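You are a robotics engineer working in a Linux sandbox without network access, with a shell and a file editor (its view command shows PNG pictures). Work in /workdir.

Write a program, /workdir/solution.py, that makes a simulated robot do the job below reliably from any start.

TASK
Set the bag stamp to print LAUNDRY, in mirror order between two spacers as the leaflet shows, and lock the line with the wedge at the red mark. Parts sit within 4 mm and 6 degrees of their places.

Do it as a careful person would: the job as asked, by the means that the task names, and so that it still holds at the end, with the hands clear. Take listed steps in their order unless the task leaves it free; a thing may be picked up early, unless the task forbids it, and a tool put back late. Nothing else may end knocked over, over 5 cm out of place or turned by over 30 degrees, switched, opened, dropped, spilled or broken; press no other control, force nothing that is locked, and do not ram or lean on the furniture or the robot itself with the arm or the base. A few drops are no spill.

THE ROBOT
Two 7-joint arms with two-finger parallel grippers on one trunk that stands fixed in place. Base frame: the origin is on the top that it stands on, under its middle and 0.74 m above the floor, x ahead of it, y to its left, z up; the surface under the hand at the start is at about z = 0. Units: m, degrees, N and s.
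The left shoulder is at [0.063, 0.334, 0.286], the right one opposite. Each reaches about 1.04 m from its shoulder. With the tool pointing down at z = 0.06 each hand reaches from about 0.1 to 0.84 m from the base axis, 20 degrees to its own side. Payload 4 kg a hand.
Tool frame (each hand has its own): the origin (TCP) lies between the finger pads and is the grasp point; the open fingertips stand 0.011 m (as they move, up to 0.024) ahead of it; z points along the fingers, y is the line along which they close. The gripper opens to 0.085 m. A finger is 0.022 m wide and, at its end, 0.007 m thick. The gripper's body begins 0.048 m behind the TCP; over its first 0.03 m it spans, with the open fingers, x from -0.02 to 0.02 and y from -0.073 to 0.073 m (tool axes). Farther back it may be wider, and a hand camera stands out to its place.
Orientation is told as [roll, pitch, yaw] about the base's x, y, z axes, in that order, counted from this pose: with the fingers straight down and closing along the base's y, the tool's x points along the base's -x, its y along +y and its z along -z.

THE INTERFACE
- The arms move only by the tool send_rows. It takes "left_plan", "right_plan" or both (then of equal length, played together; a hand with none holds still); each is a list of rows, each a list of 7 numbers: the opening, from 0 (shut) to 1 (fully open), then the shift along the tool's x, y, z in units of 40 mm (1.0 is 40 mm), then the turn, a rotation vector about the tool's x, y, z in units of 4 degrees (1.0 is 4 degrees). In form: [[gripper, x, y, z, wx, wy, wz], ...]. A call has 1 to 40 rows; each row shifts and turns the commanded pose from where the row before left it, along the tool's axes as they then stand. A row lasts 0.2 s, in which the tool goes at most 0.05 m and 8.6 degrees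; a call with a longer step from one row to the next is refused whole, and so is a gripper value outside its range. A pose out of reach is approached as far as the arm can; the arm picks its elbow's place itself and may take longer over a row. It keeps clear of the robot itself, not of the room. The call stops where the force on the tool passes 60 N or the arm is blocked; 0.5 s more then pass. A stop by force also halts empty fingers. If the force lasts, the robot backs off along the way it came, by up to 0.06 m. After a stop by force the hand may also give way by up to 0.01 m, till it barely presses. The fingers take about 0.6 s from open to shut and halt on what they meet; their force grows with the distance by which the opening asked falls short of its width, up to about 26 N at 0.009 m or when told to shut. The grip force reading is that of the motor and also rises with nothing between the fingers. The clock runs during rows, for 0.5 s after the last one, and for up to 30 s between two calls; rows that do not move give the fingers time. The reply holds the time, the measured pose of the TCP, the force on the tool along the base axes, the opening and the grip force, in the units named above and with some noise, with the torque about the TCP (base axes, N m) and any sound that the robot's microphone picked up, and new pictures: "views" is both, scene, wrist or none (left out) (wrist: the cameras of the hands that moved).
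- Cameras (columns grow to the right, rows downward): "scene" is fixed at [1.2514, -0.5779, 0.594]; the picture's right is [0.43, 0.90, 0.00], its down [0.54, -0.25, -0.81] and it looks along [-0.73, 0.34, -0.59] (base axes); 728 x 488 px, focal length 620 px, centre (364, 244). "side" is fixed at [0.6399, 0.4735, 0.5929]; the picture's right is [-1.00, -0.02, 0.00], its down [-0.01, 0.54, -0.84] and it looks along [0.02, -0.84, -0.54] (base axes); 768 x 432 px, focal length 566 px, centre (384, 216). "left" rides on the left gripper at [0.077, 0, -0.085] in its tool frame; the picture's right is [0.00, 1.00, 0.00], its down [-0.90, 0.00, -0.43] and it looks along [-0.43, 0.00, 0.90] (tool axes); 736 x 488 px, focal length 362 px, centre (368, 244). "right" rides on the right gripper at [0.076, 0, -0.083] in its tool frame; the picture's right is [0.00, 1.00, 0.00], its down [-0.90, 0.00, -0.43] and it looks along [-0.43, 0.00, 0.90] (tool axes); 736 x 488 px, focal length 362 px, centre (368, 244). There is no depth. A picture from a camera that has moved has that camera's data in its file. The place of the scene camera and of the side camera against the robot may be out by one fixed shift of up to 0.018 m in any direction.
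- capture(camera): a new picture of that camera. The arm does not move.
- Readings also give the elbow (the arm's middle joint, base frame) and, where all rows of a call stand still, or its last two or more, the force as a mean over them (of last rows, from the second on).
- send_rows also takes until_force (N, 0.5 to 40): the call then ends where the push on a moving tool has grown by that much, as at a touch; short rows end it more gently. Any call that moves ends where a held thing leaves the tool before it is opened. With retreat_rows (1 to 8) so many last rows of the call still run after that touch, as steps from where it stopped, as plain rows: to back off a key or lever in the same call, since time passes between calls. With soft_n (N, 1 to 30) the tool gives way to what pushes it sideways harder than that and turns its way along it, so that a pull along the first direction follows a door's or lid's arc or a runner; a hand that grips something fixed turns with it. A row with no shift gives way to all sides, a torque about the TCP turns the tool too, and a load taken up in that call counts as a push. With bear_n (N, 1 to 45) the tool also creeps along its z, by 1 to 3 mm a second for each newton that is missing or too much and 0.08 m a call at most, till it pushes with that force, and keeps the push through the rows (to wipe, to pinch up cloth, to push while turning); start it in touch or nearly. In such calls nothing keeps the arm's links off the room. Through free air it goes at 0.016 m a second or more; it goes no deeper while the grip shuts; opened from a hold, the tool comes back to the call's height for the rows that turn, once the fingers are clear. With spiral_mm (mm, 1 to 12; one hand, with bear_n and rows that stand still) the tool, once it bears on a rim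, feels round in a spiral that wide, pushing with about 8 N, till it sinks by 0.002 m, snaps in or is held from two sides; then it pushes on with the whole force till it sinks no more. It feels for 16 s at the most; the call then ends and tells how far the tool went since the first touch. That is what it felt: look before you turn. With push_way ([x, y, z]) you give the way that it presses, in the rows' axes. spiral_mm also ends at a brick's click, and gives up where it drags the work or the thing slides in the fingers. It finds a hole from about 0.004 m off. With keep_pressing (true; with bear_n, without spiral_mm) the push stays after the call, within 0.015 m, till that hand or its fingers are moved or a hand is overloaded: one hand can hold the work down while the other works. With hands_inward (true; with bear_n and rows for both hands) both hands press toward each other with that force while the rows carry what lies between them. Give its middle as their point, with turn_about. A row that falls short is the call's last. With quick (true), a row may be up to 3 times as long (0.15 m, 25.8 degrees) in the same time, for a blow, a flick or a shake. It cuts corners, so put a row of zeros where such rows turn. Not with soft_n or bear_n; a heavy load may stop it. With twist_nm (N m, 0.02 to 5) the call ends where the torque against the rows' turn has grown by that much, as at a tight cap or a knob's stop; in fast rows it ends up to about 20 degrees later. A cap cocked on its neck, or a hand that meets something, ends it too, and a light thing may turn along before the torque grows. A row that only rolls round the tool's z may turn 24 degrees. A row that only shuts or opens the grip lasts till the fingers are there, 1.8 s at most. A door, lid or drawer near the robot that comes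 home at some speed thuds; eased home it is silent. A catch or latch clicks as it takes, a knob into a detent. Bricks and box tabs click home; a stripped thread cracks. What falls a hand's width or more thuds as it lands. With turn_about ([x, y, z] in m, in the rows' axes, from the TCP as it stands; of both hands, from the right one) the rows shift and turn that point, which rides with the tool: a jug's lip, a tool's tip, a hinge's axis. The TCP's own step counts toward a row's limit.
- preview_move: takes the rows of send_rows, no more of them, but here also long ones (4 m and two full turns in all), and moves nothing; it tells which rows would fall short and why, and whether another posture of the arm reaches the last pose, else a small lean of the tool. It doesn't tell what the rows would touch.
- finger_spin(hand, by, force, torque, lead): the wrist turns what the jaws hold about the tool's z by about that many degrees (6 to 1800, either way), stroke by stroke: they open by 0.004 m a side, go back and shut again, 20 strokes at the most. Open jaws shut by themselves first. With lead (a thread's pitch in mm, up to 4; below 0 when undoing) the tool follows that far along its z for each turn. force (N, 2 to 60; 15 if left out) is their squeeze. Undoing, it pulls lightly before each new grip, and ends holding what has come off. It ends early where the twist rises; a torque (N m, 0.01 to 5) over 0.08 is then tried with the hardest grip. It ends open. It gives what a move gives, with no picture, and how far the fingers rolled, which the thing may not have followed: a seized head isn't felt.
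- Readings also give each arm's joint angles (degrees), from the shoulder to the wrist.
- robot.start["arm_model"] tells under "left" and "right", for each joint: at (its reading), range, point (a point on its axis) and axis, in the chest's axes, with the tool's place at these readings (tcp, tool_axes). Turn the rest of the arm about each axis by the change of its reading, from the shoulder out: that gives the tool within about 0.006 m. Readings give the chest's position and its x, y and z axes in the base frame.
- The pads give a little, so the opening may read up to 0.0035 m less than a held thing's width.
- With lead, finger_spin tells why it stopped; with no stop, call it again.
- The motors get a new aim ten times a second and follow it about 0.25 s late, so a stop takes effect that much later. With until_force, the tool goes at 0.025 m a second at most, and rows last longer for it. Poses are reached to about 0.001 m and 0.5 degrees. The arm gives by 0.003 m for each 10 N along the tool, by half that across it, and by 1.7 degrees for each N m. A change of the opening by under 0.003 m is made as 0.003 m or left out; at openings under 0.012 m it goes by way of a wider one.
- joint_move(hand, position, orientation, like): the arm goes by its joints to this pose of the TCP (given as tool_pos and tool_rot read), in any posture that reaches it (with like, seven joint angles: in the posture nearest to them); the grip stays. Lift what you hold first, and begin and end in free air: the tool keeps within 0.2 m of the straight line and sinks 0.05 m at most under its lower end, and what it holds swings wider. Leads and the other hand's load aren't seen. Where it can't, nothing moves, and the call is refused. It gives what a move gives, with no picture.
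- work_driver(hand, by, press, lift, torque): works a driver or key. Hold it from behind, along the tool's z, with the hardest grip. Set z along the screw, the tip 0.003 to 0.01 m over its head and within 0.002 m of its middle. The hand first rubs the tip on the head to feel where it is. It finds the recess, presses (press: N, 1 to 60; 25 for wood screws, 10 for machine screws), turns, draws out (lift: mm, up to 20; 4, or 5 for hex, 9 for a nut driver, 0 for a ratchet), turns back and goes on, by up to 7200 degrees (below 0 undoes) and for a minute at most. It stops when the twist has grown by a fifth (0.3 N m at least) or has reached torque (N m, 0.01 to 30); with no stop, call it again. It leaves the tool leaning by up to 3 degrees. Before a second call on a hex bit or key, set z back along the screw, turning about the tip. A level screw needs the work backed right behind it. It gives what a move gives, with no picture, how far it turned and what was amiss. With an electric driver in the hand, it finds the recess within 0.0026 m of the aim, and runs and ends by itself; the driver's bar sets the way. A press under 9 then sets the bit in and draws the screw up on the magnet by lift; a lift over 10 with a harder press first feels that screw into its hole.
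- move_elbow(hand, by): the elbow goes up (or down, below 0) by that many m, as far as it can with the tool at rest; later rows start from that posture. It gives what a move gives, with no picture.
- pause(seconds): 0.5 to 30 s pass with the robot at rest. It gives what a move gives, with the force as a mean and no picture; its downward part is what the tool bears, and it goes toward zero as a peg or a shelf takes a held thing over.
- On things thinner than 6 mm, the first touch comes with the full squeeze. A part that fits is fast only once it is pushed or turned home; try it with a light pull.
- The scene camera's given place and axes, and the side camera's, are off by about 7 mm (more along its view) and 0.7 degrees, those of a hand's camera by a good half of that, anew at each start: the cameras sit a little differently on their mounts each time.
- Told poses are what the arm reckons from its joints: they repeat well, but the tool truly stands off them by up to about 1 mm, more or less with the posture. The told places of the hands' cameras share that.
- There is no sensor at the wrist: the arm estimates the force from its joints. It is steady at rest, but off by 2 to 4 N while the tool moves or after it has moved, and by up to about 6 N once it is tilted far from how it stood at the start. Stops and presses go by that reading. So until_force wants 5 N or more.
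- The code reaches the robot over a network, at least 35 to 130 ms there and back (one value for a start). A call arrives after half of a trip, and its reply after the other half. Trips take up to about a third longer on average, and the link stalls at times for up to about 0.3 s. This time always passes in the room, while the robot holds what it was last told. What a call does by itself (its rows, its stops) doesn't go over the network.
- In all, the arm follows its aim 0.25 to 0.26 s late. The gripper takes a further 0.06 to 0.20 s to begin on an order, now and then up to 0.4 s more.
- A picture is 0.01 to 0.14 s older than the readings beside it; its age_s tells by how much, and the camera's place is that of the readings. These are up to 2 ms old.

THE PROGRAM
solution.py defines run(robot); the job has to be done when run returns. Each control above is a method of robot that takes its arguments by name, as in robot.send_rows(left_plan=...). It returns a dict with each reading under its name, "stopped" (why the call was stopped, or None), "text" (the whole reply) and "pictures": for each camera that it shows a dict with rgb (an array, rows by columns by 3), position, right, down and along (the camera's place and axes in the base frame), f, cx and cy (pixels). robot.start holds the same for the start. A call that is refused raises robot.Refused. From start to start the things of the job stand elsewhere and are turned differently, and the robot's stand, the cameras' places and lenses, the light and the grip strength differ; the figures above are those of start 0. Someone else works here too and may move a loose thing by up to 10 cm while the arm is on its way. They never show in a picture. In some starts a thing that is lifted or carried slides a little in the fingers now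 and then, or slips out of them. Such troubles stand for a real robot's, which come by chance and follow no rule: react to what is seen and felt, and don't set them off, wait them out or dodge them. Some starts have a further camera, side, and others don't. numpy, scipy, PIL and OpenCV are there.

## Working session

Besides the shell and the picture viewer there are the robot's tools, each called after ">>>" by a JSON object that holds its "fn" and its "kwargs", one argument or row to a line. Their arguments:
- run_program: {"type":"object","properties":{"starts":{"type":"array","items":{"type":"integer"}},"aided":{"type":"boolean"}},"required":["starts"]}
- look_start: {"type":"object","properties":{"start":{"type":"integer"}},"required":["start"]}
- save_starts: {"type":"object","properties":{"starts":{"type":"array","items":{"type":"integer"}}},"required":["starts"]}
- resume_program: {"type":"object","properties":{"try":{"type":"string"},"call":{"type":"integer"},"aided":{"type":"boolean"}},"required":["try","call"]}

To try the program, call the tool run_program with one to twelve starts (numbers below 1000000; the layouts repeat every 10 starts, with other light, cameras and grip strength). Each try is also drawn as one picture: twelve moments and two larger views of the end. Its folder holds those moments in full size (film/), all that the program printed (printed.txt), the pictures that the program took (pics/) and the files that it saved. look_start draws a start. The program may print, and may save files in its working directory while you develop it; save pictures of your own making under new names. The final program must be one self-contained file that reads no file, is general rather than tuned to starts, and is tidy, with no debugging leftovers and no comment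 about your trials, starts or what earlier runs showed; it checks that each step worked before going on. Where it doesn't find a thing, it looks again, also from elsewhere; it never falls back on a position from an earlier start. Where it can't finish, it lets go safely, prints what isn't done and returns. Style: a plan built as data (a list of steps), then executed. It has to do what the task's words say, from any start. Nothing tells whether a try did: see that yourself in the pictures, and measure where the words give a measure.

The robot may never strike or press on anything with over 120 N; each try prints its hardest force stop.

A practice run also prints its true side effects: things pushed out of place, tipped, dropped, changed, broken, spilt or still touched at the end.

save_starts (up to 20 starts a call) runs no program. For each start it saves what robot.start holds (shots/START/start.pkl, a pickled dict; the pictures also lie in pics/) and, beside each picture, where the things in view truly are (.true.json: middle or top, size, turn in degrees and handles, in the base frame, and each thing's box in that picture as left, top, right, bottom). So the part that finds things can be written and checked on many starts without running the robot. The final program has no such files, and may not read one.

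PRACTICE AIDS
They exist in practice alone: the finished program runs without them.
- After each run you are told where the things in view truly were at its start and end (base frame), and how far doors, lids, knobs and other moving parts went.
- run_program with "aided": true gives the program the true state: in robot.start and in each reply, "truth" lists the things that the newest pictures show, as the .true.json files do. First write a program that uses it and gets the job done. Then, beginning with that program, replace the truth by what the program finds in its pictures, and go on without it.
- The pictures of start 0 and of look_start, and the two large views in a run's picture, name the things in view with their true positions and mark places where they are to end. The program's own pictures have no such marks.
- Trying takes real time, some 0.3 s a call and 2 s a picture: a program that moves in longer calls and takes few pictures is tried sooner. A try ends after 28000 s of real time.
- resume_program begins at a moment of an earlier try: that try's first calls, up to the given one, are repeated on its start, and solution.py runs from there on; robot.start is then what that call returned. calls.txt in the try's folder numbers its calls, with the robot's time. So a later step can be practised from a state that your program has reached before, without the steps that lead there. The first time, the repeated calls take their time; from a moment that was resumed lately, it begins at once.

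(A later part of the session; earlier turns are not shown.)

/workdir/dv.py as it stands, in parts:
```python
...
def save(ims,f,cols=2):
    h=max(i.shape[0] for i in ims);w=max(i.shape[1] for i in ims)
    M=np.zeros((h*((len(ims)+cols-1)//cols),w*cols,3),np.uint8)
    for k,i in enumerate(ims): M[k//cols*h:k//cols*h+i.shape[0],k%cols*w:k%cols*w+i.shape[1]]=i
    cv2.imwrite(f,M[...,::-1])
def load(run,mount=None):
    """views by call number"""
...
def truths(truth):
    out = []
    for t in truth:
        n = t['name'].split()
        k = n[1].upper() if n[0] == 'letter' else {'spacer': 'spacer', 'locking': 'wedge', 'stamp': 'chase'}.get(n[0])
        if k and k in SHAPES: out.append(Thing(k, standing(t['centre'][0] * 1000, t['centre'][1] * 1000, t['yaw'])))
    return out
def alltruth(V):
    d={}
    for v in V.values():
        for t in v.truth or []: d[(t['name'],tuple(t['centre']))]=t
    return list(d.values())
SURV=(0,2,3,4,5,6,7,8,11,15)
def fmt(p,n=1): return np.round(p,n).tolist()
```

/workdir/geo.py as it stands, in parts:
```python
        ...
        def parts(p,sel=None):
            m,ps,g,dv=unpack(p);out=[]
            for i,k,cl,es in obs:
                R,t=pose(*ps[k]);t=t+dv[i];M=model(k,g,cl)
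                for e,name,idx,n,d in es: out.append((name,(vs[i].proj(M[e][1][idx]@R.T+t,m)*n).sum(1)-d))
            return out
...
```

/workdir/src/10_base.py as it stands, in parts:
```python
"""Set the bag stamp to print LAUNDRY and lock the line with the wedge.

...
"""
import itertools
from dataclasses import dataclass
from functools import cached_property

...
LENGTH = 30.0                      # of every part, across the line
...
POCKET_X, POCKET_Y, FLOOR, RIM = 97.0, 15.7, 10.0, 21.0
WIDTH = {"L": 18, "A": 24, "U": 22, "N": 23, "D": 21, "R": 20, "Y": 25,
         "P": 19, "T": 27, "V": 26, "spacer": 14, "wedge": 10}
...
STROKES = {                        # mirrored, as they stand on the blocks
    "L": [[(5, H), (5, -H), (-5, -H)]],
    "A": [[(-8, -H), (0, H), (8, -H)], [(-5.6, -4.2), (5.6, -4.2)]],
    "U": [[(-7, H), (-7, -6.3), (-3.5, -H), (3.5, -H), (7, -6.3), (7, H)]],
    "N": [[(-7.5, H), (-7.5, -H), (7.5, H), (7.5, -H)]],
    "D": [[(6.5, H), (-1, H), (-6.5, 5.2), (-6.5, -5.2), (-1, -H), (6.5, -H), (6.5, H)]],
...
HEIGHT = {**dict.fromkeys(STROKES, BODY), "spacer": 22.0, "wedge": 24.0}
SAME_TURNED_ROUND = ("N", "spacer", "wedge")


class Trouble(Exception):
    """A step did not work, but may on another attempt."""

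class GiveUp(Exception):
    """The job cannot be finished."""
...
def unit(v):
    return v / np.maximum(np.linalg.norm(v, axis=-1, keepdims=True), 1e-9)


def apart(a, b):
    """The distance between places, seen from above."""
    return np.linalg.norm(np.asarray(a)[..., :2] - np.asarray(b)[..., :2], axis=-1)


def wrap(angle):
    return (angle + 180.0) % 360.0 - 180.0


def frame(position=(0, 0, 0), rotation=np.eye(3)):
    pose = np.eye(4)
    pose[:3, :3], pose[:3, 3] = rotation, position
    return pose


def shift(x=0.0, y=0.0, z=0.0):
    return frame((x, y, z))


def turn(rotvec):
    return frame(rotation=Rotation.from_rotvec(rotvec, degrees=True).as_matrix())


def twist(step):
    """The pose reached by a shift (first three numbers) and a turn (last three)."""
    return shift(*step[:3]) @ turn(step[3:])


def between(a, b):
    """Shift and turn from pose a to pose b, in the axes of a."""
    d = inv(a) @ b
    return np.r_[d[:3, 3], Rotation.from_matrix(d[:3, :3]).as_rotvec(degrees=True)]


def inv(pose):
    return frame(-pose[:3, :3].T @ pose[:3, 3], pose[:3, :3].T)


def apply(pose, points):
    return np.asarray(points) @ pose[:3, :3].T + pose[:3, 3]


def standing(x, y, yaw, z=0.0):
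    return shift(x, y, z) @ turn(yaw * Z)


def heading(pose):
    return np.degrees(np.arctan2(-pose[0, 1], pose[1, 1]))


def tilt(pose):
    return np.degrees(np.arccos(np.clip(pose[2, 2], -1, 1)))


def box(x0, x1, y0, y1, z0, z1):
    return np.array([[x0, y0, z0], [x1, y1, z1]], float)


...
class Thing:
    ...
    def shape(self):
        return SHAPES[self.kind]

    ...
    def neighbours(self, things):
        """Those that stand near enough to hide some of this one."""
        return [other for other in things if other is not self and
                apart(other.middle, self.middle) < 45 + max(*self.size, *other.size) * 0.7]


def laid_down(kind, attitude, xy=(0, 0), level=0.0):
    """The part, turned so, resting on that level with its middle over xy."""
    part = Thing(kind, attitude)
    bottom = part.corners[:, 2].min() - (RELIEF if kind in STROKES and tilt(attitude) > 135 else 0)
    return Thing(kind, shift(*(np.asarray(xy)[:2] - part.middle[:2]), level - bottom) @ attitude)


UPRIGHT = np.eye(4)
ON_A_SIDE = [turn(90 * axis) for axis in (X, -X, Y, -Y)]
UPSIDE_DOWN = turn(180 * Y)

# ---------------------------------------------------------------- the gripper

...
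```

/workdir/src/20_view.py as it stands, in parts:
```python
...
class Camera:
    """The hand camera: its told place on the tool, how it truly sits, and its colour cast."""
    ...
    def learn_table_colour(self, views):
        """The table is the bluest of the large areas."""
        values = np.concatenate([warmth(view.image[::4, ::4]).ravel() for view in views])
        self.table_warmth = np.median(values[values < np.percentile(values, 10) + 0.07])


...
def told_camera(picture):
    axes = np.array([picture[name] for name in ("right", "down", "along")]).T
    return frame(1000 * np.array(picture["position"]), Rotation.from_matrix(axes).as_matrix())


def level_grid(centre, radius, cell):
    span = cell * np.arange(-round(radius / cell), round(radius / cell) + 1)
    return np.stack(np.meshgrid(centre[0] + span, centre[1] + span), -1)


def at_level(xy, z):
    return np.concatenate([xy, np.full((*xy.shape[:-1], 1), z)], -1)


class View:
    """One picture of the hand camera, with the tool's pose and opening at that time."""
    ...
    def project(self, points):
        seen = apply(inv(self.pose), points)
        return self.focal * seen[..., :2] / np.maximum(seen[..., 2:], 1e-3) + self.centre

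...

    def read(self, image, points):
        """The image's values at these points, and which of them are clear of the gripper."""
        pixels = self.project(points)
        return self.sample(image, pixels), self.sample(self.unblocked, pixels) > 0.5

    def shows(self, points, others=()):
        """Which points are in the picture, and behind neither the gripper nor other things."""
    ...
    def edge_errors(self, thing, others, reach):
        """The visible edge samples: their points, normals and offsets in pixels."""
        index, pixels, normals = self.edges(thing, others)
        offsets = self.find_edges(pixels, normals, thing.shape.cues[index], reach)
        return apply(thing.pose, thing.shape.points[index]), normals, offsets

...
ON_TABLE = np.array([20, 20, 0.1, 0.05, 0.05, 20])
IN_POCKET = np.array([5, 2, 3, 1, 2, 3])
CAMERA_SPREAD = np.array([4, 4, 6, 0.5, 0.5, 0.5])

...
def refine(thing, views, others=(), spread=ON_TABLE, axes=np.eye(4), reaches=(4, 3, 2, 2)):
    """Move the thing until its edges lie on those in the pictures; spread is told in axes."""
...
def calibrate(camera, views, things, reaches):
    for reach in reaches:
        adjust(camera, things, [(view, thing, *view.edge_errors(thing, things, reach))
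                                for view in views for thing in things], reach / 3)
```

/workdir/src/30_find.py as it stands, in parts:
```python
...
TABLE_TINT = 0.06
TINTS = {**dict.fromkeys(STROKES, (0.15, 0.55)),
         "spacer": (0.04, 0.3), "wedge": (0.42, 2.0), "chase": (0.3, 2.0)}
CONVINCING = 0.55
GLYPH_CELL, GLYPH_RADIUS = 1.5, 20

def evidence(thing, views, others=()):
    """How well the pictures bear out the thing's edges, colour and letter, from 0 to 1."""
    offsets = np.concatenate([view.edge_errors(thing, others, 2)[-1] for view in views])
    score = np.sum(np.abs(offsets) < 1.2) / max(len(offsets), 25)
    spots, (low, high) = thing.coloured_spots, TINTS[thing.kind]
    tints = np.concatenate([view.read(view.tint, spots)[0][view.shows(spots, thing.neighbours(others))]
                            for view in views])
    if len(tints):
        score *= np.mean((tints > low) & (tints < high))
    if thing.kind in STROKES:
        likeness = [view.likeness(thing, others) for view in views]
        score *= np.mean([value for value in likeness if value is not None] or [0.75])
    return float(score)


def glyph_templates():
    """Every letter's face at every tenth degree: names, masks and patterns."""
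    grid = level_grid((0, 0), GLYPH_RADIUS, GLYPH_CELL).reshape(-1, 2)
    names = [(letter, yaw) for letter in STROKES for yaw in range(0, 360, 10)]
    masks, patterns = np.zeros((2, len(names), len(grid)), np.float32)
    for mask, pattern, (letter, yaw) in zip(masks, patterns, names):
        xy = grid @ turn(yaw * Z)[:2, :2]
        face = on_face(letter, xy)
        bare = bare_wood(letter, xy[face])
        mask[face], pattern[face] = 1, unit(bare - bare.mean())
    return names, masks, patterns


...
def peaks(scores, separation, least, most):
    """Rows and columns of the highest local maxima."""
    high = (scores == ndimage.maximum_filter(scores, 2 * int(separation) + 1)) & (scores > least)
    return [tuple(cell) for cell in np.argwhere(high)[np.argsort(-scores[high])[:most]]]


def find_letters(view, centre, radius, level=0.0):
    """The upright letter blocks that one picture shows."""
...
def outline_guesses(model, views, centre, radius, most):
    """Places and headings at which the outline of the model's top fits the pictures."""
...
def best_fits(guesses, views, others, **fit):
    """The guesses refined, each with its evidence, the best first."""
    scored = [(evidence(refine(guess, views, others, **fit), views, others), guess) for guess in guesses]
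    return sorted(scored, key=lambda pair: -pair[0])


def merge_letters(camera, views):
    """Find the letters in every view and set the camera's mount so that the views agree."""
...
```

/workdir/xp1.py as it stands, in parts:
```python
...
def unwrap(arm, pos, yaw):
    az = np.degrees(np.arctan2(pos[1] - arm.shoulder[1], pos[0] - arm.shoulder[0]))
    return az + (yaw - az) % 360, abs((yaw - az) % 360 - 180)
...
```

View /workdir/v/a.png

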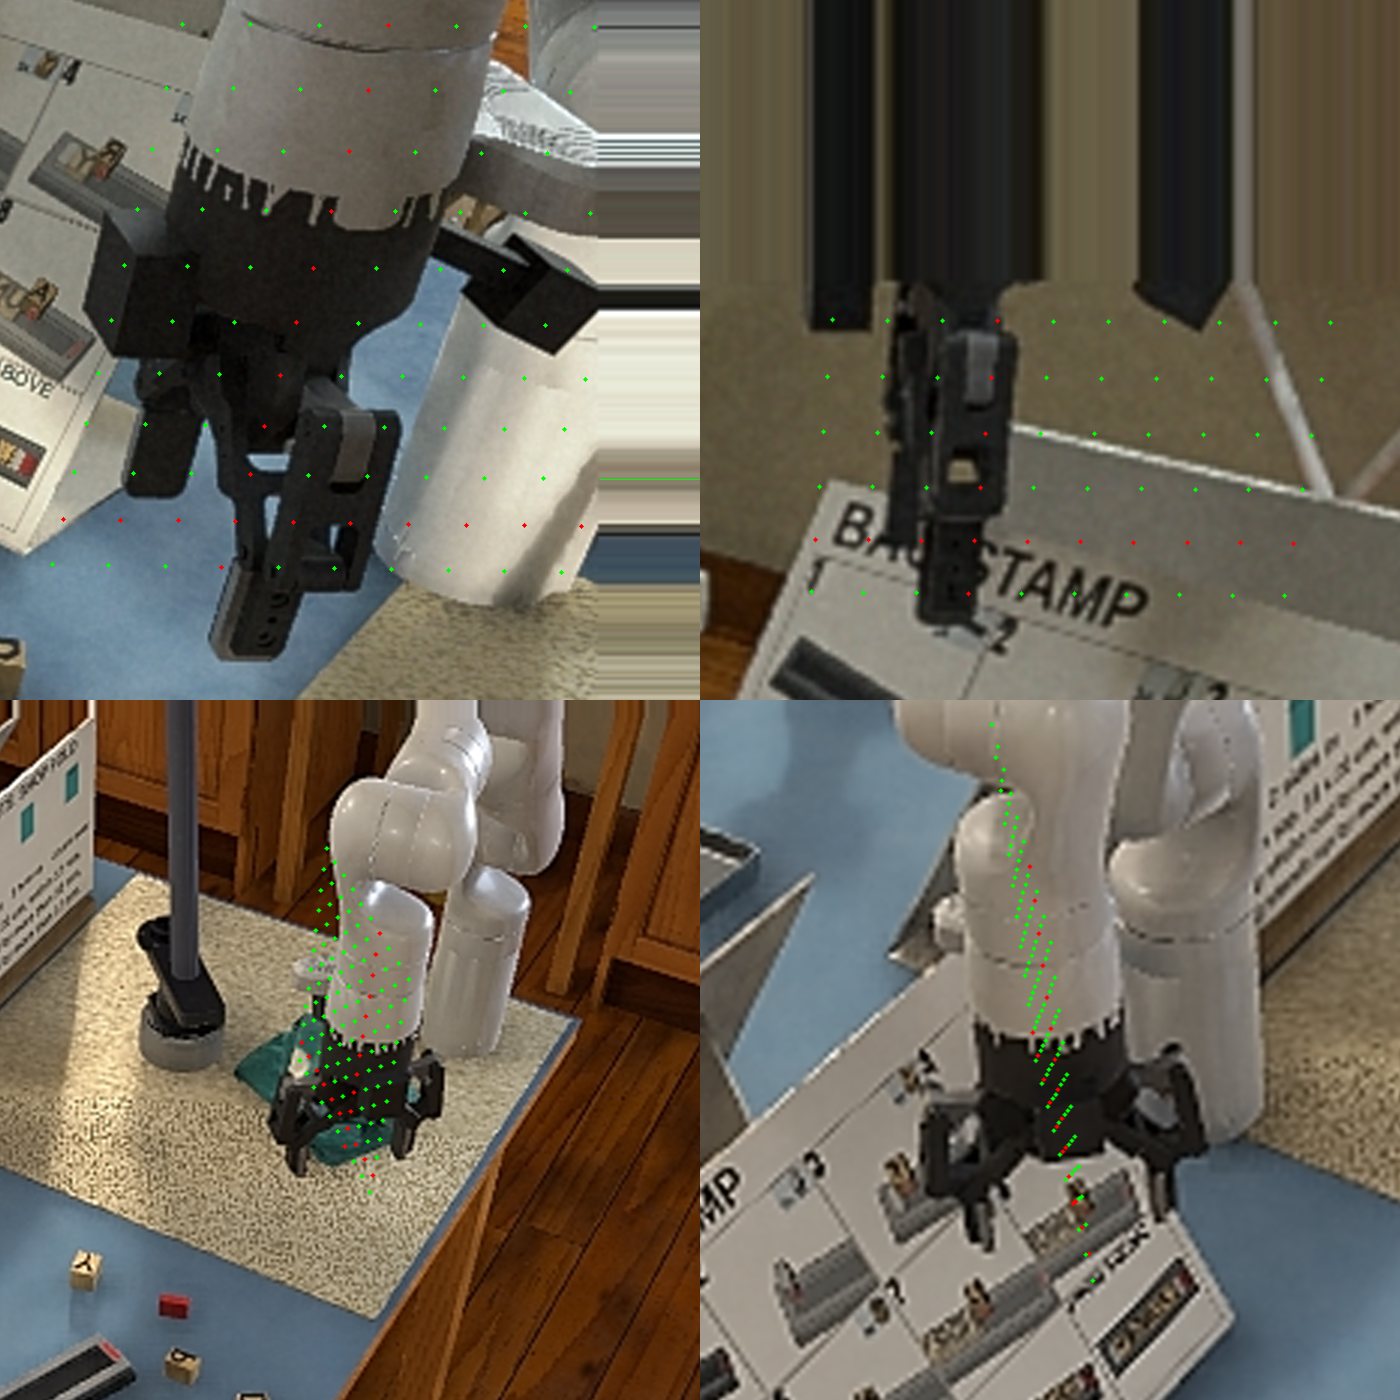

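```bash
cd /workdir; python - <<'E'
p='/workdir/src/10_base.py'; s=open(p).read()
a=s.index('# ---------------------------------------------------------------- the gripper')
s=s[:a]+'''# ---------------------------------------------------------------- the hand

FULL_OPENING, FINGER_WIDTH = 85.0, 22.0
POINTING_DOWN = turn(180 * Y)
WRIST_AND_CAMERA = [box(-62, 45, -45, 45, -330, -81), box(45, 95, -23, 23, -115, -78)]


def tip_length(opening):
    """How far the fingertips stand ahead of the TCP; they swing forward as they shut."""
    return np.sqrt(57.1 ** 2 - (opening / 2 - 5.3) ** 2) - 32.7


def gripper_boxes(opening):
    """Pads, the links behind them, knuckles and palm, in the tool's frame."""
    gap, tip = opening / 2, tip_length(opening)
    one_side = [box(-11, 11, gap, gap + 7.3, tip - 38, tip),
                box(-9, 9, gap + 5, gap + 16, tip - 40, tip - 9),
                box(-21, 21, gap - 1, gap + 38, -75, tip - 34),
                box(-21, 21, 0.72 * gap, gap + 10, -75, tip - 34 - 0.25 * gap)]
    other_side = [np.sort(solid * [1, -1, 1], axis=0) for solid in one_side]
    return one_side + other_side + [box(-38, 38, -45, 45, -140, -58)]


@cache
def hand_points(opening):
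    """Points all over the hand's outside, closer together on its small parts."""
    points = []
    for solid in gripper_boxes(opening) + WRIST_AND_CAMERA:
        size = np.ptp(solid, axis=0)
        step = np.clip(size.min() / 3, 3.7, 15)
        spans = [np.linspace(*ends, int(np.ceil(side / step)) + 1) for ends, side in zip(solid.T, size)]
        lattice = np.array(list(itertools.product(*spans)))
        points.append(lattice[((lattice == solid[0]) | (lattice == solid[1])).any(1)])
    return np.vstack(points)
'''
s=s.replace('from functools import cached_property','from functools import cache, cached_property')
s=s.replace('import itertools\n','import itertools\nfrom collections import Counter\n')
s=s.replace('''SAME_TURNED_ROUND = ("N", "spacer", "wedge")
''','''SAME_TURNED_ROUND = ("N", "spacer", "wedge")

WORD = "LAUNDRY"
LINE = ["spacer", *WORD[::-1], "spacer", "wedge"]      # from the far end to the red mark
''')
open(p,'w').write(s)

p='/workdir/src/20_view.py'; s=open(p).read()
s=s.replace('''IN_POCKET = np.array([5, 2, 3, 1, 2, 3])
''','''ACROSS_ONLY = np.array([0.05, 1, 0.1, 0.05, 0.05, 0.5])
IN_POCKET = np.array([3, 1, 1, 0.5, 1, 2])
FIRMLY_HELD = np.array([3, 0.7, 0.3, 0.3, 2, 0.7])
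SLID = np.array([6, 0.7, 6, 0.3, 15, 0.7])
ANYHOW = np.array([10, 10, 10, 20, 20, 20])
''')
s=s.replace('''    def read(self, image, points):''','''    def silhouettes(self, things):
        """One where the picture shows one of these things."""
        mask = np.zeros(self.rgb.shape[:2], np.uint8)
        for thing in things:
            for solid in thing.shape.boxes:
                corners = apply(thing.pose, list(itertools.product(*solid.T)))
                if (apply(inv(self.pose), corners)[:, 2] > 20).all():
                    outline = cv2.convexHull(np.round(self.project(corners)).astype(np.int32))
                    cv2.fillConvexPoly(mask, outline, 1)
        return cv2.dilate(mask, np.ones((9, 9))).astype(np.float32)

    def read(self, image, points):''')
open(p,'w').write(s)

p='/workdir/src/30_find.py'; s=open(p).read()
a=s.index('def evidence'); b=s.index('def glyph_templates')
s=s[:a]+'''def edge_support(thing, views, others=()):
    """The share of the thing's visible edge samples that the pictures bear out."""
    offsets = np.concatenate([view.edge_errors(thing, others, 2)[-1] for view in views])
    return float(np.sum(np.abs(offsets) < 1.2) / max(len(offsets), 16))


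def evidence(thing, views, others=()):
    """How well the pictures bear out the thing's edges, colour and letter, from 0 to 1."""
    spots, (low, high), near = thing.coloured_spots, TINTS[thing.kind], thing.neighbours(others)
    if any(other.distance(thing.middle) < 3 for other in near):
        return 0.0
    tints = np.concatenate([view.read(view.tint, spots)[0][view.shows(spots, near)] for view in views])
    colour = np.mean((tints > low) & (tints < high)) if len(tints) else 0.8 * (thing.kind == "chase")
    likeness = [view.likeness(thing, others) if thing.kind in STROKES else 1.0 for view in views]
    letter = np.mean([value for value in likeness if value is not None] or [0.7])
    return float(edge_support(thing, views, others) * colour * letter)


'''+s[b:]
s+='''

def resting_guesses(kind, views, centre, radius, levels, attitudes):
    most = 4 + int(radius / 15)
    return [guess for attitude in attitudes for level in levels
            for guess in outline_guesses(laid_down(kind, attitude, level=level), views, centre, radius, most)]


def tilted_fits(fits, views, others):
    """Let the best fits tip and turn freely, for a part that leans on something."""
    chance = np.random.default_rng(0)
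    for _ in range(4):
        guesses = []
        for _, part in fits[:4]:
            for _ in range(15):
                nudge = twist(chance.normal(size=6) * [3, 3, 3, 15, 15, 15])
                guesses.append(Thing(part.kind, shift(*part.middle) @ nudge @ shift(*-part.middle) @ part.pose))
        fits = fits[:4] + best_fits(guesses, views, others, spread=ANYHOW, reaches=(8, 6, 4, 3, 2))
        fits.sort(key=lambda pair: -pair[0])
    return fits


class Site:
    """How high the surroundings may be at each place, as far as the pictures could see past them."""

    CELL, UNSEEN = 2.5, 275.0
    LEVELS = (240, 210, 180, 150, 125, 100, 80, 65, 50, 40, 30, 22, 15, 8, 0)

    def __init__(self, views, things, centre, radius):
        self.grid = level_grid(centre, radius, self.CELL)
        self.heights = np.full(self.grid.shape[:2], self.UNSEEN)
        sights = [np.dstack([view.tint < TABLE_TINT, view.silhouettes(things)]).astype(np.float32)
                  for view in views]
        for level in self.LEVELS:
            table, known, strange = np.zeros((3, *self.heights.shape), bool)
            for view, sight in zip(views, sights):
                values, shown = view.read(sight, at_level(self.grid, level))
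                table |= shown & (values[..., 0] > 0.5)
                known |= shown & (values[..., 1] > 0.5)
                strange |= shown & (values < 0.5).all(-1)
            self.heights[table | (known & ~strange)] = level
        self.heights = ndimage.median_filter(self.heights, 3)

    def height(self, points):
        cells = np.round((np.asarray(points)[..., :2] - self.grid[0, 0]) / self.CELL).astype(int)
        cells = np.clip(cells, 0, len(self.grid) - 1)
        return self.heights[cells[..., 1], cells[..., 0]]

    def intrusion(self, points):
        """How deep the points reach into what may be solid."""
        return float(np.max(self.height(points) - points[:, 2], initial=0))

    def room(self, things):
        """For each place, the distance to the nearest thing or edge of the table."""
        room = ndimage.distance_transform_edt(self.heights == 0) * self.CELL
        for thing in things:
            room = np.minimum(room, thing.distance(at_level(self.grid, 5.0)))
        return room
'''
open(p,'w').write(s)
E
cat > src/35_stock.py <<'E'


# ---------------------------------------------------------------- what is where

def slot(index):
    """Where that part of the line belongs, in the chase's frame."""
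    start = -POCKET_X + sum(WIDTH[kind] for kind in LINE[:index])
    room = POCKET_X - start if LINE[index] == "wedge" else WIDTH[LINE[index]]
    return shift(start + room / 2, 0, FLOOR)


def quarter_turns_from_upright(kind, pose):
    angle = tilt(pose)
    return (min(angle, 180 - angle) if kind == "spacer" else angle) / 90


class Stock:
    """The chase, the parts set in it, the loose parts and the one in the hand."""

    def __init__(self):
        self.chase, self.site, self.held = None, None, None
        self.loose, self.set_count = [], 0

    @property
    def line(self):
        return [Thing(LINE[index], self.chase.pose @ slot(index)) for index in range(self.set_count)]

    @property
    def fixtures(self):
        return [self.chase, *self.line] if self.chase else []

    @property
    def things(self):
        return self.fixtures + self.loose

    @property
    def missing(self):
        known = [thing.kind for thing in self.loose + [self.held, self.chase] if thing]
        return list((Counter(["chase", *LINE[self.set_count:]]) - Counter(known)).elements())

    def on_chase(self, part):
        x, y, _ = apply(inv(self.chase.pose), part.middle)
        return abs(x) < POCKET_X + 15 and abs(y) < POCKET_Y + 20

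    def confirm(self, thing, views, spread=None):
        """Fit the thing anew where it is believed to be; tell whether it is there."""
        others = [other for other in self.things + [self.held] if other and other is not thing]
        if spread is None:
            spread = ON_TABLE if abs(thing.corners[:, 2].min()) < 0.5 else ANYHOW / 5
        copy = refine(Thing(thing.kind, thing.pose), views, others, spread, thing.pose @ self.level(thing),
                      (7, 5, 3, 2, 2) if spread is ON_TABLE else (4, 3, 2, 2))
        there = evidence(copy, views, others) > CONVINCING
        if there:
            thing.pose = copy.pose
        return there

    @staticmethod
    def level(thing):
        return inv(thing.pose) @ turn(heading(thing.pose) * Z)

    def take(self, views, centre, radius):
        """Check the things believed to be hereabouts, and search for those that are missing."""
        def gone(thing):
            in_sight = any(view.shows(thing.corners).mean() > 0.7 for view in views)
            return in_sight and apart(thing.middle, centre) < radius and not self.confirm(thing, views)

        self.loose = [part for part in self.loose if not gone(part)]
        if self.chase and gone(self.chase):
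            self.chase = None
        if not self.chase:
            self.chase = self.search("chase", views, centre, radius)
        for view in views:
            for letter in find_letters(view, centre, radius):
                known = [part.kind for part in self.loose + [self.held] if part] + LINE[:self.set_count]
                if letter.kind not in known and self.confirm(letter, views):
                    self.loose.append(letter)
        for kind in self.missing if self.chase else ():
            part = self.search(kind, views, centre, radius)
            if part:
                self.loose.append(part)

    def search(self, kind, views, centre, radius):
        """The thing standing upright on the table, else lying anyhow on it or on the chase."""
        others, fits = self.things, []
        ways = [([0], [UPRIGHT])]
        if kind != "chase":
            ways.append(([0], [*ON_A_SIDE, UPSIDE_DOWN]))
            if self.chase.distance(at_level(np.asarray(centre)[:2], 0.0)) < radius:
                ways.append(([FLOOR, RIM], [UPRIGHT, *ON_A_SIDE, UPSIDE_DOWN]))
        for levels, attitudes in ways:
            guesses = [guess for guess in resting_guesses(kind, views, centre, radius, levels, attitudes)
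                       if self.plausible(guess, others)]
            fits = sorted(fits + best_fits(guesses, views, others), key=lambda pair: -pair[0])
            if fits and fits[0][0] > BEYOND_DOUBT:
                return fits[0][1]
        if fits and kind != "chase":
            free = tilted_fits(fits, views, others)
            fits = free if free[0][0] > fits[0][0] + 0.08 else fits
        return fits[0][1] if fits and fits[0][0] > SEARCHED_FOR else None

    def plausible(self, guess, others):
        """Over the table, borne by something, and not inside another thing."""
        if self.site and self.site.height(guess.middle) > 70:
            return False
        if guess.corners[:, 2].min() > 3 and not self.on_chase(guess):
            return False
        return guess.kind == "chase" or all(other.distance(guess.middle) > 3 for other in others)

    def count_seated(self, views, count):
        """How many of the first count parts the pictures show in their places, without a gap."""
        line = [Thing(LINE[index], self.chase.pose @ slot(index)) for index in range(count)]
        for index, model in enumerate(line):
            others = [self.chase, *line[:index], *line[index + 1:]]
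            if not any(view.shows(model.coloured_spots, others).all() for view in views):
                if index < count - 1:
                    continue
                return index
            part = refine(Thing(model.kind, model.pose), views, others, IN_POCKET, model.pose)
            error = np.abs(between(model.pose, part.pose))
            if evidence(part, views, others) < SEATED or (error > [3, 2, 2.5, 4, 4, 4]).any():
                return index
        return count
E
sed -i 's/^CONVINCING = 0.55/SEATED, CONVINCING, SEARCHED_FOR, BEYOND_DOUBT = 0.45, 0.55, 0.62, 0.78/' src/30_find.py
cat > src/40_arm.py <<'E'


# ---------------------------------------------------------------- the arm

def tool_pose(position, yaw):
    """Fingers down, the hand camera looking toward yaw."""
    return shift(*position) @ turn(yaw * Z) @ POINTING_DOWN


class Arm:
    """One hand, moved along straight lines; it keeps track of the pose last commanded."""

    def __init__(self, robot, side):
        self.robot, self.side = robot, side
        self.read(robot.start)
        self.camera = Camera(inv(self.pose) @ told_camera(robot.start["pictures"][side]))
        self.aim, self.asked = self.pose, FULL_OPENING
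        joints = 1000 * (np.array(robot.start["arm_model"][side]["point"]) + robot.start["chest position"])
        self.shoulder = np.array([*joints[0, :2], joints[1, 2]])
        self.upper_arm, self.forearm, self.hand = np.linalg.norm(
            np.diff([self.shoulder, joints[3], joints[5], self.position], axis=0), axis=1)

    def read(self, reply):
        rotation = Rotation.from_euler("xyz", reply[f"{self.side}_tool_rot"], degrees=True)
        position = 1000 * np.array(reply[f"{self.side}_tool_pos"])
        self.pose = frame(position, rotation.as_matrix()) @ POINTING_DOWN
        self.opening = 1000 * reply[f"{self.side}_grip_width"]

    @property
    def position(self):
        return self.pose[:3, 3]

    def bearing(self, place):
        x, y = np.asarray(place)[:2] - self.shoulder[:2]
        return np.degrees(np.arctan2(y, x))

    def posture(self, tool):
        """With the elbow up: the length to spare, and the wrist's swivel, bend and roll."""
        wrist = apply(tool, -self.hand * Z)
        length = np.linalg.norm(wrist - self.shoulder)
        rise = np.arcsin((wrist[2] - self.shoulder[2]) / length)
        dip = np.arccos(min(1, (self.forearm ** 2 + length ** 2 - self.upper_arm ** 2)
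                            / (2 * self.forearm * length)))
        forearm = turn(self.bearing(wrist) * Z) @ turn((90 + np.degrees(dip - rise)) * Y)
        axes = forearm[:3, :3].T @ tool[:3, :3]
        swivel, bend, roll = np.degrees([np.arctan2(axes[1, 2], axes[0, 2]), np.arccos(axes[2, 2]),
                                         np.arctan2(axes[2, 1], axes[2, 0])])
        return self.upper_arm + self.forearm - length, swivel, bend, roll

    def strain(self, tool):
        """Zero where the arm is at ease, growing toward its limits, infinite beyond them."""
        spare, swivel, bend, roll = self.posture(tool)
        margins = np.array([(spare - 25) / 30, (400 - spare) / 30, (110 - abs(swivel)) / 30,
                            (bend - 14) / 12, (108 - bend) / 12, (158 - abs(roll)) / 25])
        return np.inf if margins.min() < 0 else float(10 * np.sum(np.maximum(1 - margins, 0) ** 2))

    def way(self, start, goal):
        """Poses from start to goal, turning whichever way keeps the wrist within its range."""
        def level(tool):
            return turn(-heading(tool) * Z) @ frame(rotation=tool[:3, :3])

        def poses(swing):
            count = int(max(abs(swing) / 20, apart(start[:3, 3], goal[:3, 3]) / 120, 2))
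            lean = between(level(start), level(goal))
            return [shift(*(1 - t) * start[:3, 3] + t * goal[:3, 3]) @ turn((heading(start) + t * swing) * Z)
                    @ level(start) @ twist(t * lean) for t in np.linspace(0, 1, count + 1)]

        def winding(way):
            return np.abs(np.unwrap([self.posture(tool)[3] for tool in way], period=360)).max()

        swing = wrap(heading(goal) - heading(start))
        short, long = poses(swing), poses(swing - np.copysign(360, swing))
        return (short if winding(short) < max(170, winding(long)) else long)[1:]

    def send(self, rows, **options):
        """Play the rows; tell why they were stopped, if they were."""
        for first in range(0, len(rows), 40):
            reply = self.robot.send_rows(**{f"{self.side}_plan": rows[first:first + 40]}, **options)
            self.read(reply)
            if reply["stopped"]:
                return reply["stopped"]
        return None

    def row(self, step=np.zeros(6)):
        return [self.asked / FULL_OPENING, *(step[:3] / 40).tolist(), *(step[3:] / 4).tolist()]

    def follow(self, poses, pace=40.0, **options):
        """Go through the poses at pace mm a row; tell why the arm stopped, if it did."""
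        rows, here, length = [], self.aim, 0.0
        for goal in poses:
            step = between(here, goal)
            distance, angle = np.linalg.norm(step[:3]), np.linalg.norm(step[3:])
            count = int(np.ceil(max(distance / pace, angle / 8.0, 1)))
            way = [here @ twist(step * k / count) for k in range(count + 1)]
            rows += [self.row(between(a, b)) for a, b in zip(way, way[1:])]
            here, length = goal, length + distance + 3 * angle
        stopped = self.send(rows, **options)
        trust = 1.0 if stopped else np.clip(length / 150, 0.3, 1.0)
        self.aim = here @ twist(trust * between(here, self.pose))
        return stopped

    def travel(self, goal, pace=40.0):
        stopped = self.follow(self.way(self.aim, goal), pace)
        error = between(goal, self.pose)
        if stopped or np.linalg.norm(error[:3]) > 8 or np.linalg.norm(error[3:]) > 5:
            raise Trouble(stopped or "the hand did not get to where it was sent")

    def feel(self, goal, pace=3.0, force=6.0):
        """Go gently toward the goal, stopping at a touch; tell by how much it fell short."""
        self.follow([goal], pace, until_force=force)
        return np.linalg.norm(goal[:3, 3] - self.position)

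    def rise(self, height, pace=15.0):
        self.follow([shift(z=height) @ self.aim], pace)

    def grip(self, opening):
        self.asked = float(np.clip(opening, 0, FULL_OPENING))
        self.send([self.row()])

    def look(self):
        self.send([self.row()])
        view = View(self.robot.capture(camera=self.side)["pictures"][self.side], self.camera, self.opening)
        self.pose = view.tool
        return view
E
cat > src/50_plan.py <<'E'


# ---------------------------------------------------------------- choosing grips and places

HOVER = 43.0                       # how far above a grip the hand looks and carries
PLAY = 7.0                         # how much wider than the part the fingers open
DETOUR = 45.0                      # the cost of setting a part down and gripping it anew


@dataclass
class Move:
    """A grip (the tool in the part's frame) and where to set the part; no goal means its slot."""
    cost: float
    pose: np.ndarray = None
    grip: np.ndarray = None
    width: float = LENGTH
    goal: np.ndarray = None


def cheapest(moves):
    return min(moves, key=lambda move: move.cost, default=Move(np.inf))


def pad_overlap(part, grip, width):
    """The area of the part's side under a pad, and how far that lies from the side's middle."""
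    across = np.abs(grip[:3, 1]).argmax()
    spots = np.insert(level_grid((0, 0), 0.45, 0.09).reshape(-1, 2), across, 0, axis=1) * part.size
    x, _, z = apply(inv(grip), spots + part.size[2] / 2 * Z).T
    under = (np.abs(x) < FINGER_WIDTH / 2) & (z < tip_length(width))
    off_middle = np.linalg.norm(spots[under].mean(0)) if under.any() else np.inf
    return under.mean() * part.size.prod() / width, off_middle


class Planner:
    def __init__(self, arm, stock):
        self.arm, self.stock, self.failed = arm, stock, []

    def cost(self, tool, width, part=None):
        """How awkward it is to have the opened hand there, and to come down to there."""
        strain = self.arm.strain(tool) + self.arm.strain(shift(z=HOVER) @ tool)
        if not np.isfinite(strain):
            return np.inf
        points = apply(tool, hand_points(width + PLAY))
        low = points[points[:, 2] < 60]
        near = [thing for thing in self.stock.things
                if thing is not part and thing.distance(tool[:3, 3]) < 170]
        gap = min([low[:, 2].min(initial=9)] + [thing.distance(low).min(initial=9) for thing in near])
        if gap < 0.5:
            return np.inf
        site = self.stock.site
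        doubt = 6 * min(site.intrusion(low), 10) + 0.1 * min(site.intrusion(points), 150)
        repeats = sum(np.abs(between(tool, failed)).max() < 5 for failed in self.failed)
        return strain + 5 * max(3 - gap, 0) ** 2 + doubt + DETOUR * repeats

    def next_move(self, part, to_seat):
        """Straight to its slot where that can be done, else to a free place on the table."""
        direct = self.seating(part) if to_seat else Move(np.inf)
        return direct if direct.cost < DETOUR else cheapest([direct, self.shifting(part)])

    def seating(self, part):
        """Fingers on the part's ends, above the rim and clear of the part before it in the line."""
        if quarter_turns_from_upright(part.kind, part.pose) > 0.1:
            return Move(np.inf)
        upright = part.pose if tilt(part.pose) < 90 else part.pose @ shift(z=part.size[2]) @ UPSIDE_DOWN
        aside = max(0, (FINGER_WIDTH - WIDTH[part.kind]) / 2 + 1.5)
        over = shift(aside, 0, RIM - FLOOR + 2 + tip_length(LENGTH))
        target = self.stock.chase.pose @ slot(self.stock.set_count)
        moves = []
        for yaw in (0, 180):
            grip = over @ turn(yaw * Z) @ POINTING_DOWN
            hand = apply(target @ grip, hand_points(LENGTH + PLAY))
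            arrival = (self.arm.strain(target @ grip) + self.arm.strain(shift(z=HOVER) @ target @ grip)
                       + 0.1 * min(self.stock.site.intrusion(hand), 150))
            for half_turn in (0, 180) if part.kind in SAME_TURNED_ROUND else (0,):
                pose = upright @ turn(half_turn * Z)
                swing = abs(self.arm.posture(pose @ grip)[3] - self.arm.posture(target @ grip)[3])
                moves.append(Move(self.cost(pose @ grip, LENGTH, part) + arrival + swing / 100, pose, grip))
        return cheapest(moves)

    def shifting(self, part):
        """The best way to bring the part to a free place, as near upright as one grip allows."""
        options = []
        for axes, width in self.approaches(part):
            for attitude in (UPRIGHT, *ON_A_SIDE, UPSIDE_DOWN):
                then = attitude @ axes
                if abs(then[2, 1]) < 0.05 and tilt(then @ POINTING_DOWN) < 56:
                    laid = laid_down(part.kind, attitude).pose
                    move = cheapest(self.grips(part, axes, width, laid))
                    move.cost += DETOUR * (1 + 4 * quarter_turns_from_upright(part.kind, attitude))
                    options.append(move)
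        best, spots = Move(np.inf), self.free_spots(part)
        for move in sorted(options, key=lambda option: option.cost):
            if move.cost < best.cost:
                best = cheapest([best, self.staging(part, move, spots)])
        return best

    def approaches(self, part):
        """Turns of the tool, in the part's frame, with the fingers closing along a level axis."""
        for axis, width in zip(np.eye(3), part.size):
            if abs(part.pose[2, :3] @ axis) < 0.5 and not (axis[2] and part.kind != "spacer"):
                down = unit(-part.pose[2, :3] + (part.pose[2, :3] @ axis) * axis)
                for across, lean in itertools.product((axis, -axis), range(-50, 51, 10)):
                    axes = np.c_[np.cross(across, down), across, down]
                    yield frame(rotation=axes) @ turn(lean * Y), float(width)

    def grips(self, part, axes, width, laid):
        """Grips with the tool turned so, that also keep the hand off the table when the part is laid."""
        middle = shift(z=part.size[2] / 2) @ axes
        if not np.isfinite(self.arm.strain(part.pose @ middle @ shift(z=-tip_length(width)))):
            return
        for aside in (0, 3, -3, 6, -6):
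            for depth in range(8, -13, -2):
                grip = middle @ shift(aside, 0, depth - tip_length(width))
                area, off_middle = pad_overlap(part, grip, width)
                if area < 45:
                    break
                if apply(laid @ grip, hand_points(width))[:, 2].min() > 2.5:
                    cost = self.cost(part.pose @ grip, width, part)
                    if np.isfinite(cost):
                        leaning = sum(tilt(pose @ grip @ POINTING_DOWN) ** 2 for pose in (part.pose, laid))
                        yield Move(cost + 1500 / area + off_middle + leaning / 300, part.pose, grip, width, laid)
                        break

    def free_spots(self, part):
        """A few roomy places, well apart, where the arm works at ease."""
        site = self.stock.site
        room = site.room([thing for thing in self.stock.things if thing is not part])
        reach = apart(site.grid, self.arm.shoulder)
        detour = apart(site.grid, part.middle) + apart(site.grid, self.stock.chase.middle)
        merit = np.minimum(room, 70) - detour / 25 - np.abs(reach - 540) / 20
        merit = np.where((room > 30) & (reach > 380) & (reach < 660), 200 + merit, 0)
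        return [site.grid[cell] for cell in peaks(merit, 25 / site.CELL, 1, 6)]

    def staging(self, part, move, spots):
        """Complete a move that tells how the part is to lie: where, and turned which way."""
        start, moves = shift(z=HOVER) @ move.pose @ move.grip, []
        for rank, spot in enumerate(spots):
            for yaw in (45, 135, 225, 315):
                goal = standing(*spot, self.arm.bearing(spot) + yaw) @ move.goal
                cost = move.cost + 2 * rank + self.cost(goal @ move.grip, move.width, part)
                if np.isfinite(cost):
                    way = self.arm.way(start, shift(z=HOVER) @ goal @ move.grip)
                    cost += min(max(map(self.arm.strain, way)), 100) + len(way) / 2
                    moves.append(Move(cost, move.pose, move.grip, move.width, goal))
        return cheapest(moves)

    def vantage(self, place, yaw, aside, heights):
        """The lowest safe tool pose from which the camera sees the place, looking toward yaw."""
        outward = turn(self.arm.bearing(place) * Z)
        for height, lean in itertools.product(heights, (0, 15, 30, 45)):
            tool = (shift(*place[:2]) @ outward @ turn(-lean * Y) @ inv(outward)
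                    @ turn(yaw * Z) @ tool_pose((-aside, 0, height), 0))
            hand = apply(tool, hand_points(FULL_OPENING))
            if np.isfinite(self.arm.strain(tool)) and hand[:, 2].min() > 55:
                if self.stock.site.intrusion(hand) < 10:
                    return tool
        return None
E
cat > src/60_job.py <<'E'


# ---------------------------------------------------------------- the job

SURVEY_HEIGHT = 290.0
SURVEYS = [                        # distance and bearing from the shoulder, yaw against that bearing
    [(550, -10, 90), (550, 8, 90), (550, 26, 90), (550, 26, 270), (550, 8, 270), (550, -10, 270)],
    [(620, -25, 50), (620, 0, 50), (620, 35, 130), (430, 35, 180), (430, 0, 230), (620, -15, 310),
     (620, 10, 310)],
]
SURVEYED = 480.0                   # radius of the area that a survey covers
NEARBY = 140.0                     # and of that seen in a look round one place
ATTEMPTS = 12
WEDGE_PUSH = 25.0


class Job:
    def __init__(self, robot):
        self.arm, self.idle_arm = Arm(robot, "right"), Arm(robot, "left")
        self.stock = Stock()
        self.planner = Planner(self.arm, self.stock)
        self.middle = self.arm.shoulder + 550 * X + 80 * Y
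        self.hold, self.width, self.busy_at = None, None, None

    # -------- looking

    def make_room(self):
        """Both hands go up, and the idle one aside, out of the pictures and out of the way."""
        for arm in (self.idle_arm, self.arm):
            arm.travel(tool_pose((*arm.position[:2], SURVEY_HEIGHT + 40), heading(arm.pose)))
        idle = self.idle_arm
        idle.travel(tool_pose((*(idle.shoulder[:2] + [340, -30]), idle.position[2]), heading(idle.pose)))

    def survey(self, stations):
        arm, views = self.arm, []
        self.open_wide()
        for distance, bearing, yaw in stations:
            place = apply(shift(*arm.shoulder) @ turn(bearing * Z), distance * X)
            arm.travel(tool_pose((*place[:2], SURVEY_HEIGHT), bearing + yaw))
            views.append(arm.look())
        return views

    def find_the_kit(self):
        """Survey the table, and find from the same pictures how the camera sits on the hand."""
        stock, camera, views = self.stock, self.arm.camera, []
        for stations in SURVEYS:
            views += self.survey(stations)
            camera.learn_table_colour(views)
            stock.chase, stock.loose = None, merge_letters(camera, views)
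            calibrate(camera, views, stock.loose, (3, 2, 2))
            stock.site = Site(views, stock.things, self.middle, SURVEYED)
            stock.take(views, self.middle, SURVEYED)
            if not stock.missing:
                break
        self.require("chase")
        stock.site = Site(views, stock.things, self.middle, SURVEYED)
        views += self.look_round(stock.chase.middle)
        calibrate(camera, views, stock.things, (3, 3, 2, 2))

    def open_wide(self):
        if not self.stock.held:
            self.arm.asked = FULL_OPENING

    def look_round(self, place):
        """Look at the place from four sides and take stock there."""
        arm, views = self.arm, []
        self.open_wide()
        yaws = (50, 135, 225, 310) if arm.posture(arm.aim)[3] < 0 else (310, 225, 135, 50)
        for yaw in yaws:
            tool = self.planner.vantage(place, arm.bearing(place) + yaw, 45, (130, 170, 220, SURVEY_HEIGHT))
            if tool is not None:
                arm.travel(tool)
                views.append(arm.look())
        if views:
            self.stock.take(views, place, NEARBY)
        return views

    def require(self, kind):
        """Survey again, and from other places, while one of this kind is missing."""
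        for stations in SURVEYS:
            if kind in self.stock.missing:
                self.stock.take(self.survey(stations), self.middle, SURVEYED)
        if kind in self.stock.missing:
            raise GiveUp(f"the {kind} is nowhere to be seen")

    def overlook_chase(self, half_turn=0):
        """A picture of the whole chase, looking along it."""
        arm, chase = self.arm, self.stock.chase
        self.open_wide()
        near = heading(arm.aim) + half_turn
        yaws = sorted((heading(chase.pose) + k for k in (0, 180, 90, 270)),
                      key=lambda yaw: abs(wrap(yaw - near)))
        for yaw in yaws:
            tool = self.planner.vantage(chase.middle, yaw, 0, (125, 150))
            if tool is not None:
                arm.travel(tool)
                return arm.look()
        arm.travel(tool_pose((*chase.middle[:2], 150), arm.bearing(chase.middle) + 180))
        return arm.look()

    def check_line(self, views, count):
        """Keep as set only those parts that the pictures show in their places."""
        stock = self.stock
        stock.set_count = count
        if not stock.confirm(stock.chase, views):
            raise Trouble("the chase is not where it was")
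        stock.set_count = stock.count_seated(views, count)
        if stock.set_count < count:
            raise Trouble(f"the {LINE[stock.set_count]} does not sit in its place")

    def check_hold(self, view):
        """See how the part sits in the fingers; it may have slid."""
        part, others = self.stock.held, self.stock.things
        self.check_grip()
        part.pose = view.tool @ self.hold
        firm = refine(Thing(part.kind, part.pose), [view], others, FIRMLY_HELD, view.tool)
        pivot = frame(part.middle, view.tool[:3, :3])
        slips = itertools.product((-4, 0, 4), (0, 4, 8), (-15, 0, 15))
        guesses = [Thing(part.kind, pivot @ shift(x, 0, z) @ turn(pitch * Y) @ inv(pivot) @ part.pose)
                   for x, z, pitch in slips]
        slid = max((refine(guess, [view], others, SLID, view.tool, (6, 4, 3, 2, 2)) for guess in guesses),
                   key=lambda guess: edge_support(guess, [view], others))
        supports = [edge_support(fit, [view], others) for fit in (firm, slid)]
        if max(supports) < 0.5:
            raise Trouble(f"the {part.kind} does not sit in the fingers as it should")
        part.pose = (slid if supports[1] > supports[0] + 0.08 else firm).pose
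        self.hold = inv(view.tool) @ part.pose

    def check_grip(self):
        if abs(self.arm.opening - self.width) > 3.5:
            raise Trouble(f"the {self.stock.held.kind} is not in the fingers")

    # -------- moving parts

    def set_parts(self, count):
        """Go on, making good whatever goes wrong, till the first count parts sit in the chase."""
        troubled = False
        for _ in range(ATTEMPTS):
            try:
                if troubled:
                    self.recover()
                troubled = False
                if self.stock.set_count < count:
                    self.advance()
                if self.stock.set_count >= count:
                    return
            except Trouble as trouble:
                print(f"{trouble}; looking again")
                troubled = True
        raise GiveUp(f"the {LINE[min(self.stock.set_count, count - 1)]} could not be set")

    def advance(self):
        """Move one part: the next of the line, or one that is in its way."""
        stock = self.stock
        kind = LINE[stock.set_count]
        self.require("chase")
        self.require(kind)
        strays = [part for part in stock.loose if stock.on_chase(part)]
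        options = []
        for part in strays or [part for part in stock.loose if part.kind == kind]:
            to_seat = part.kind == kind and len(strays) < 2
            options.append((self.planner.next_move(part, to_seat), part))
        move, part = min(options, key=lambda option: option[0].cost)
        self.busy_at = part.middle
        if not np.isfinite(move.cost):
            raise Trouble(f"there is no way to grip the {part.kind}")
        self.pick(part, move)
        if move.goal is None:
            self.seat()
        else:
            self.set_down(move.goal)

    def pick(self, part, move):
        arm, stock = self.arm, self.stock
        part.pose, arm.asked = move.pose, move.width + PLAY
        arm.travel(shift(z=HOVER) @ part.pose @ move.grip)
        view = arm.look()
        if not stock.confirm(part, [view]):
            raise Trouble(f"the {part.kind} is not where it was")
        tool = part.pose @ move.grip
        arm.travel(shift(z=HOVER - 10) @ tool)
        if arm.feel(tool, pace=4) > 2:
            self.planner.failed.append(tool)
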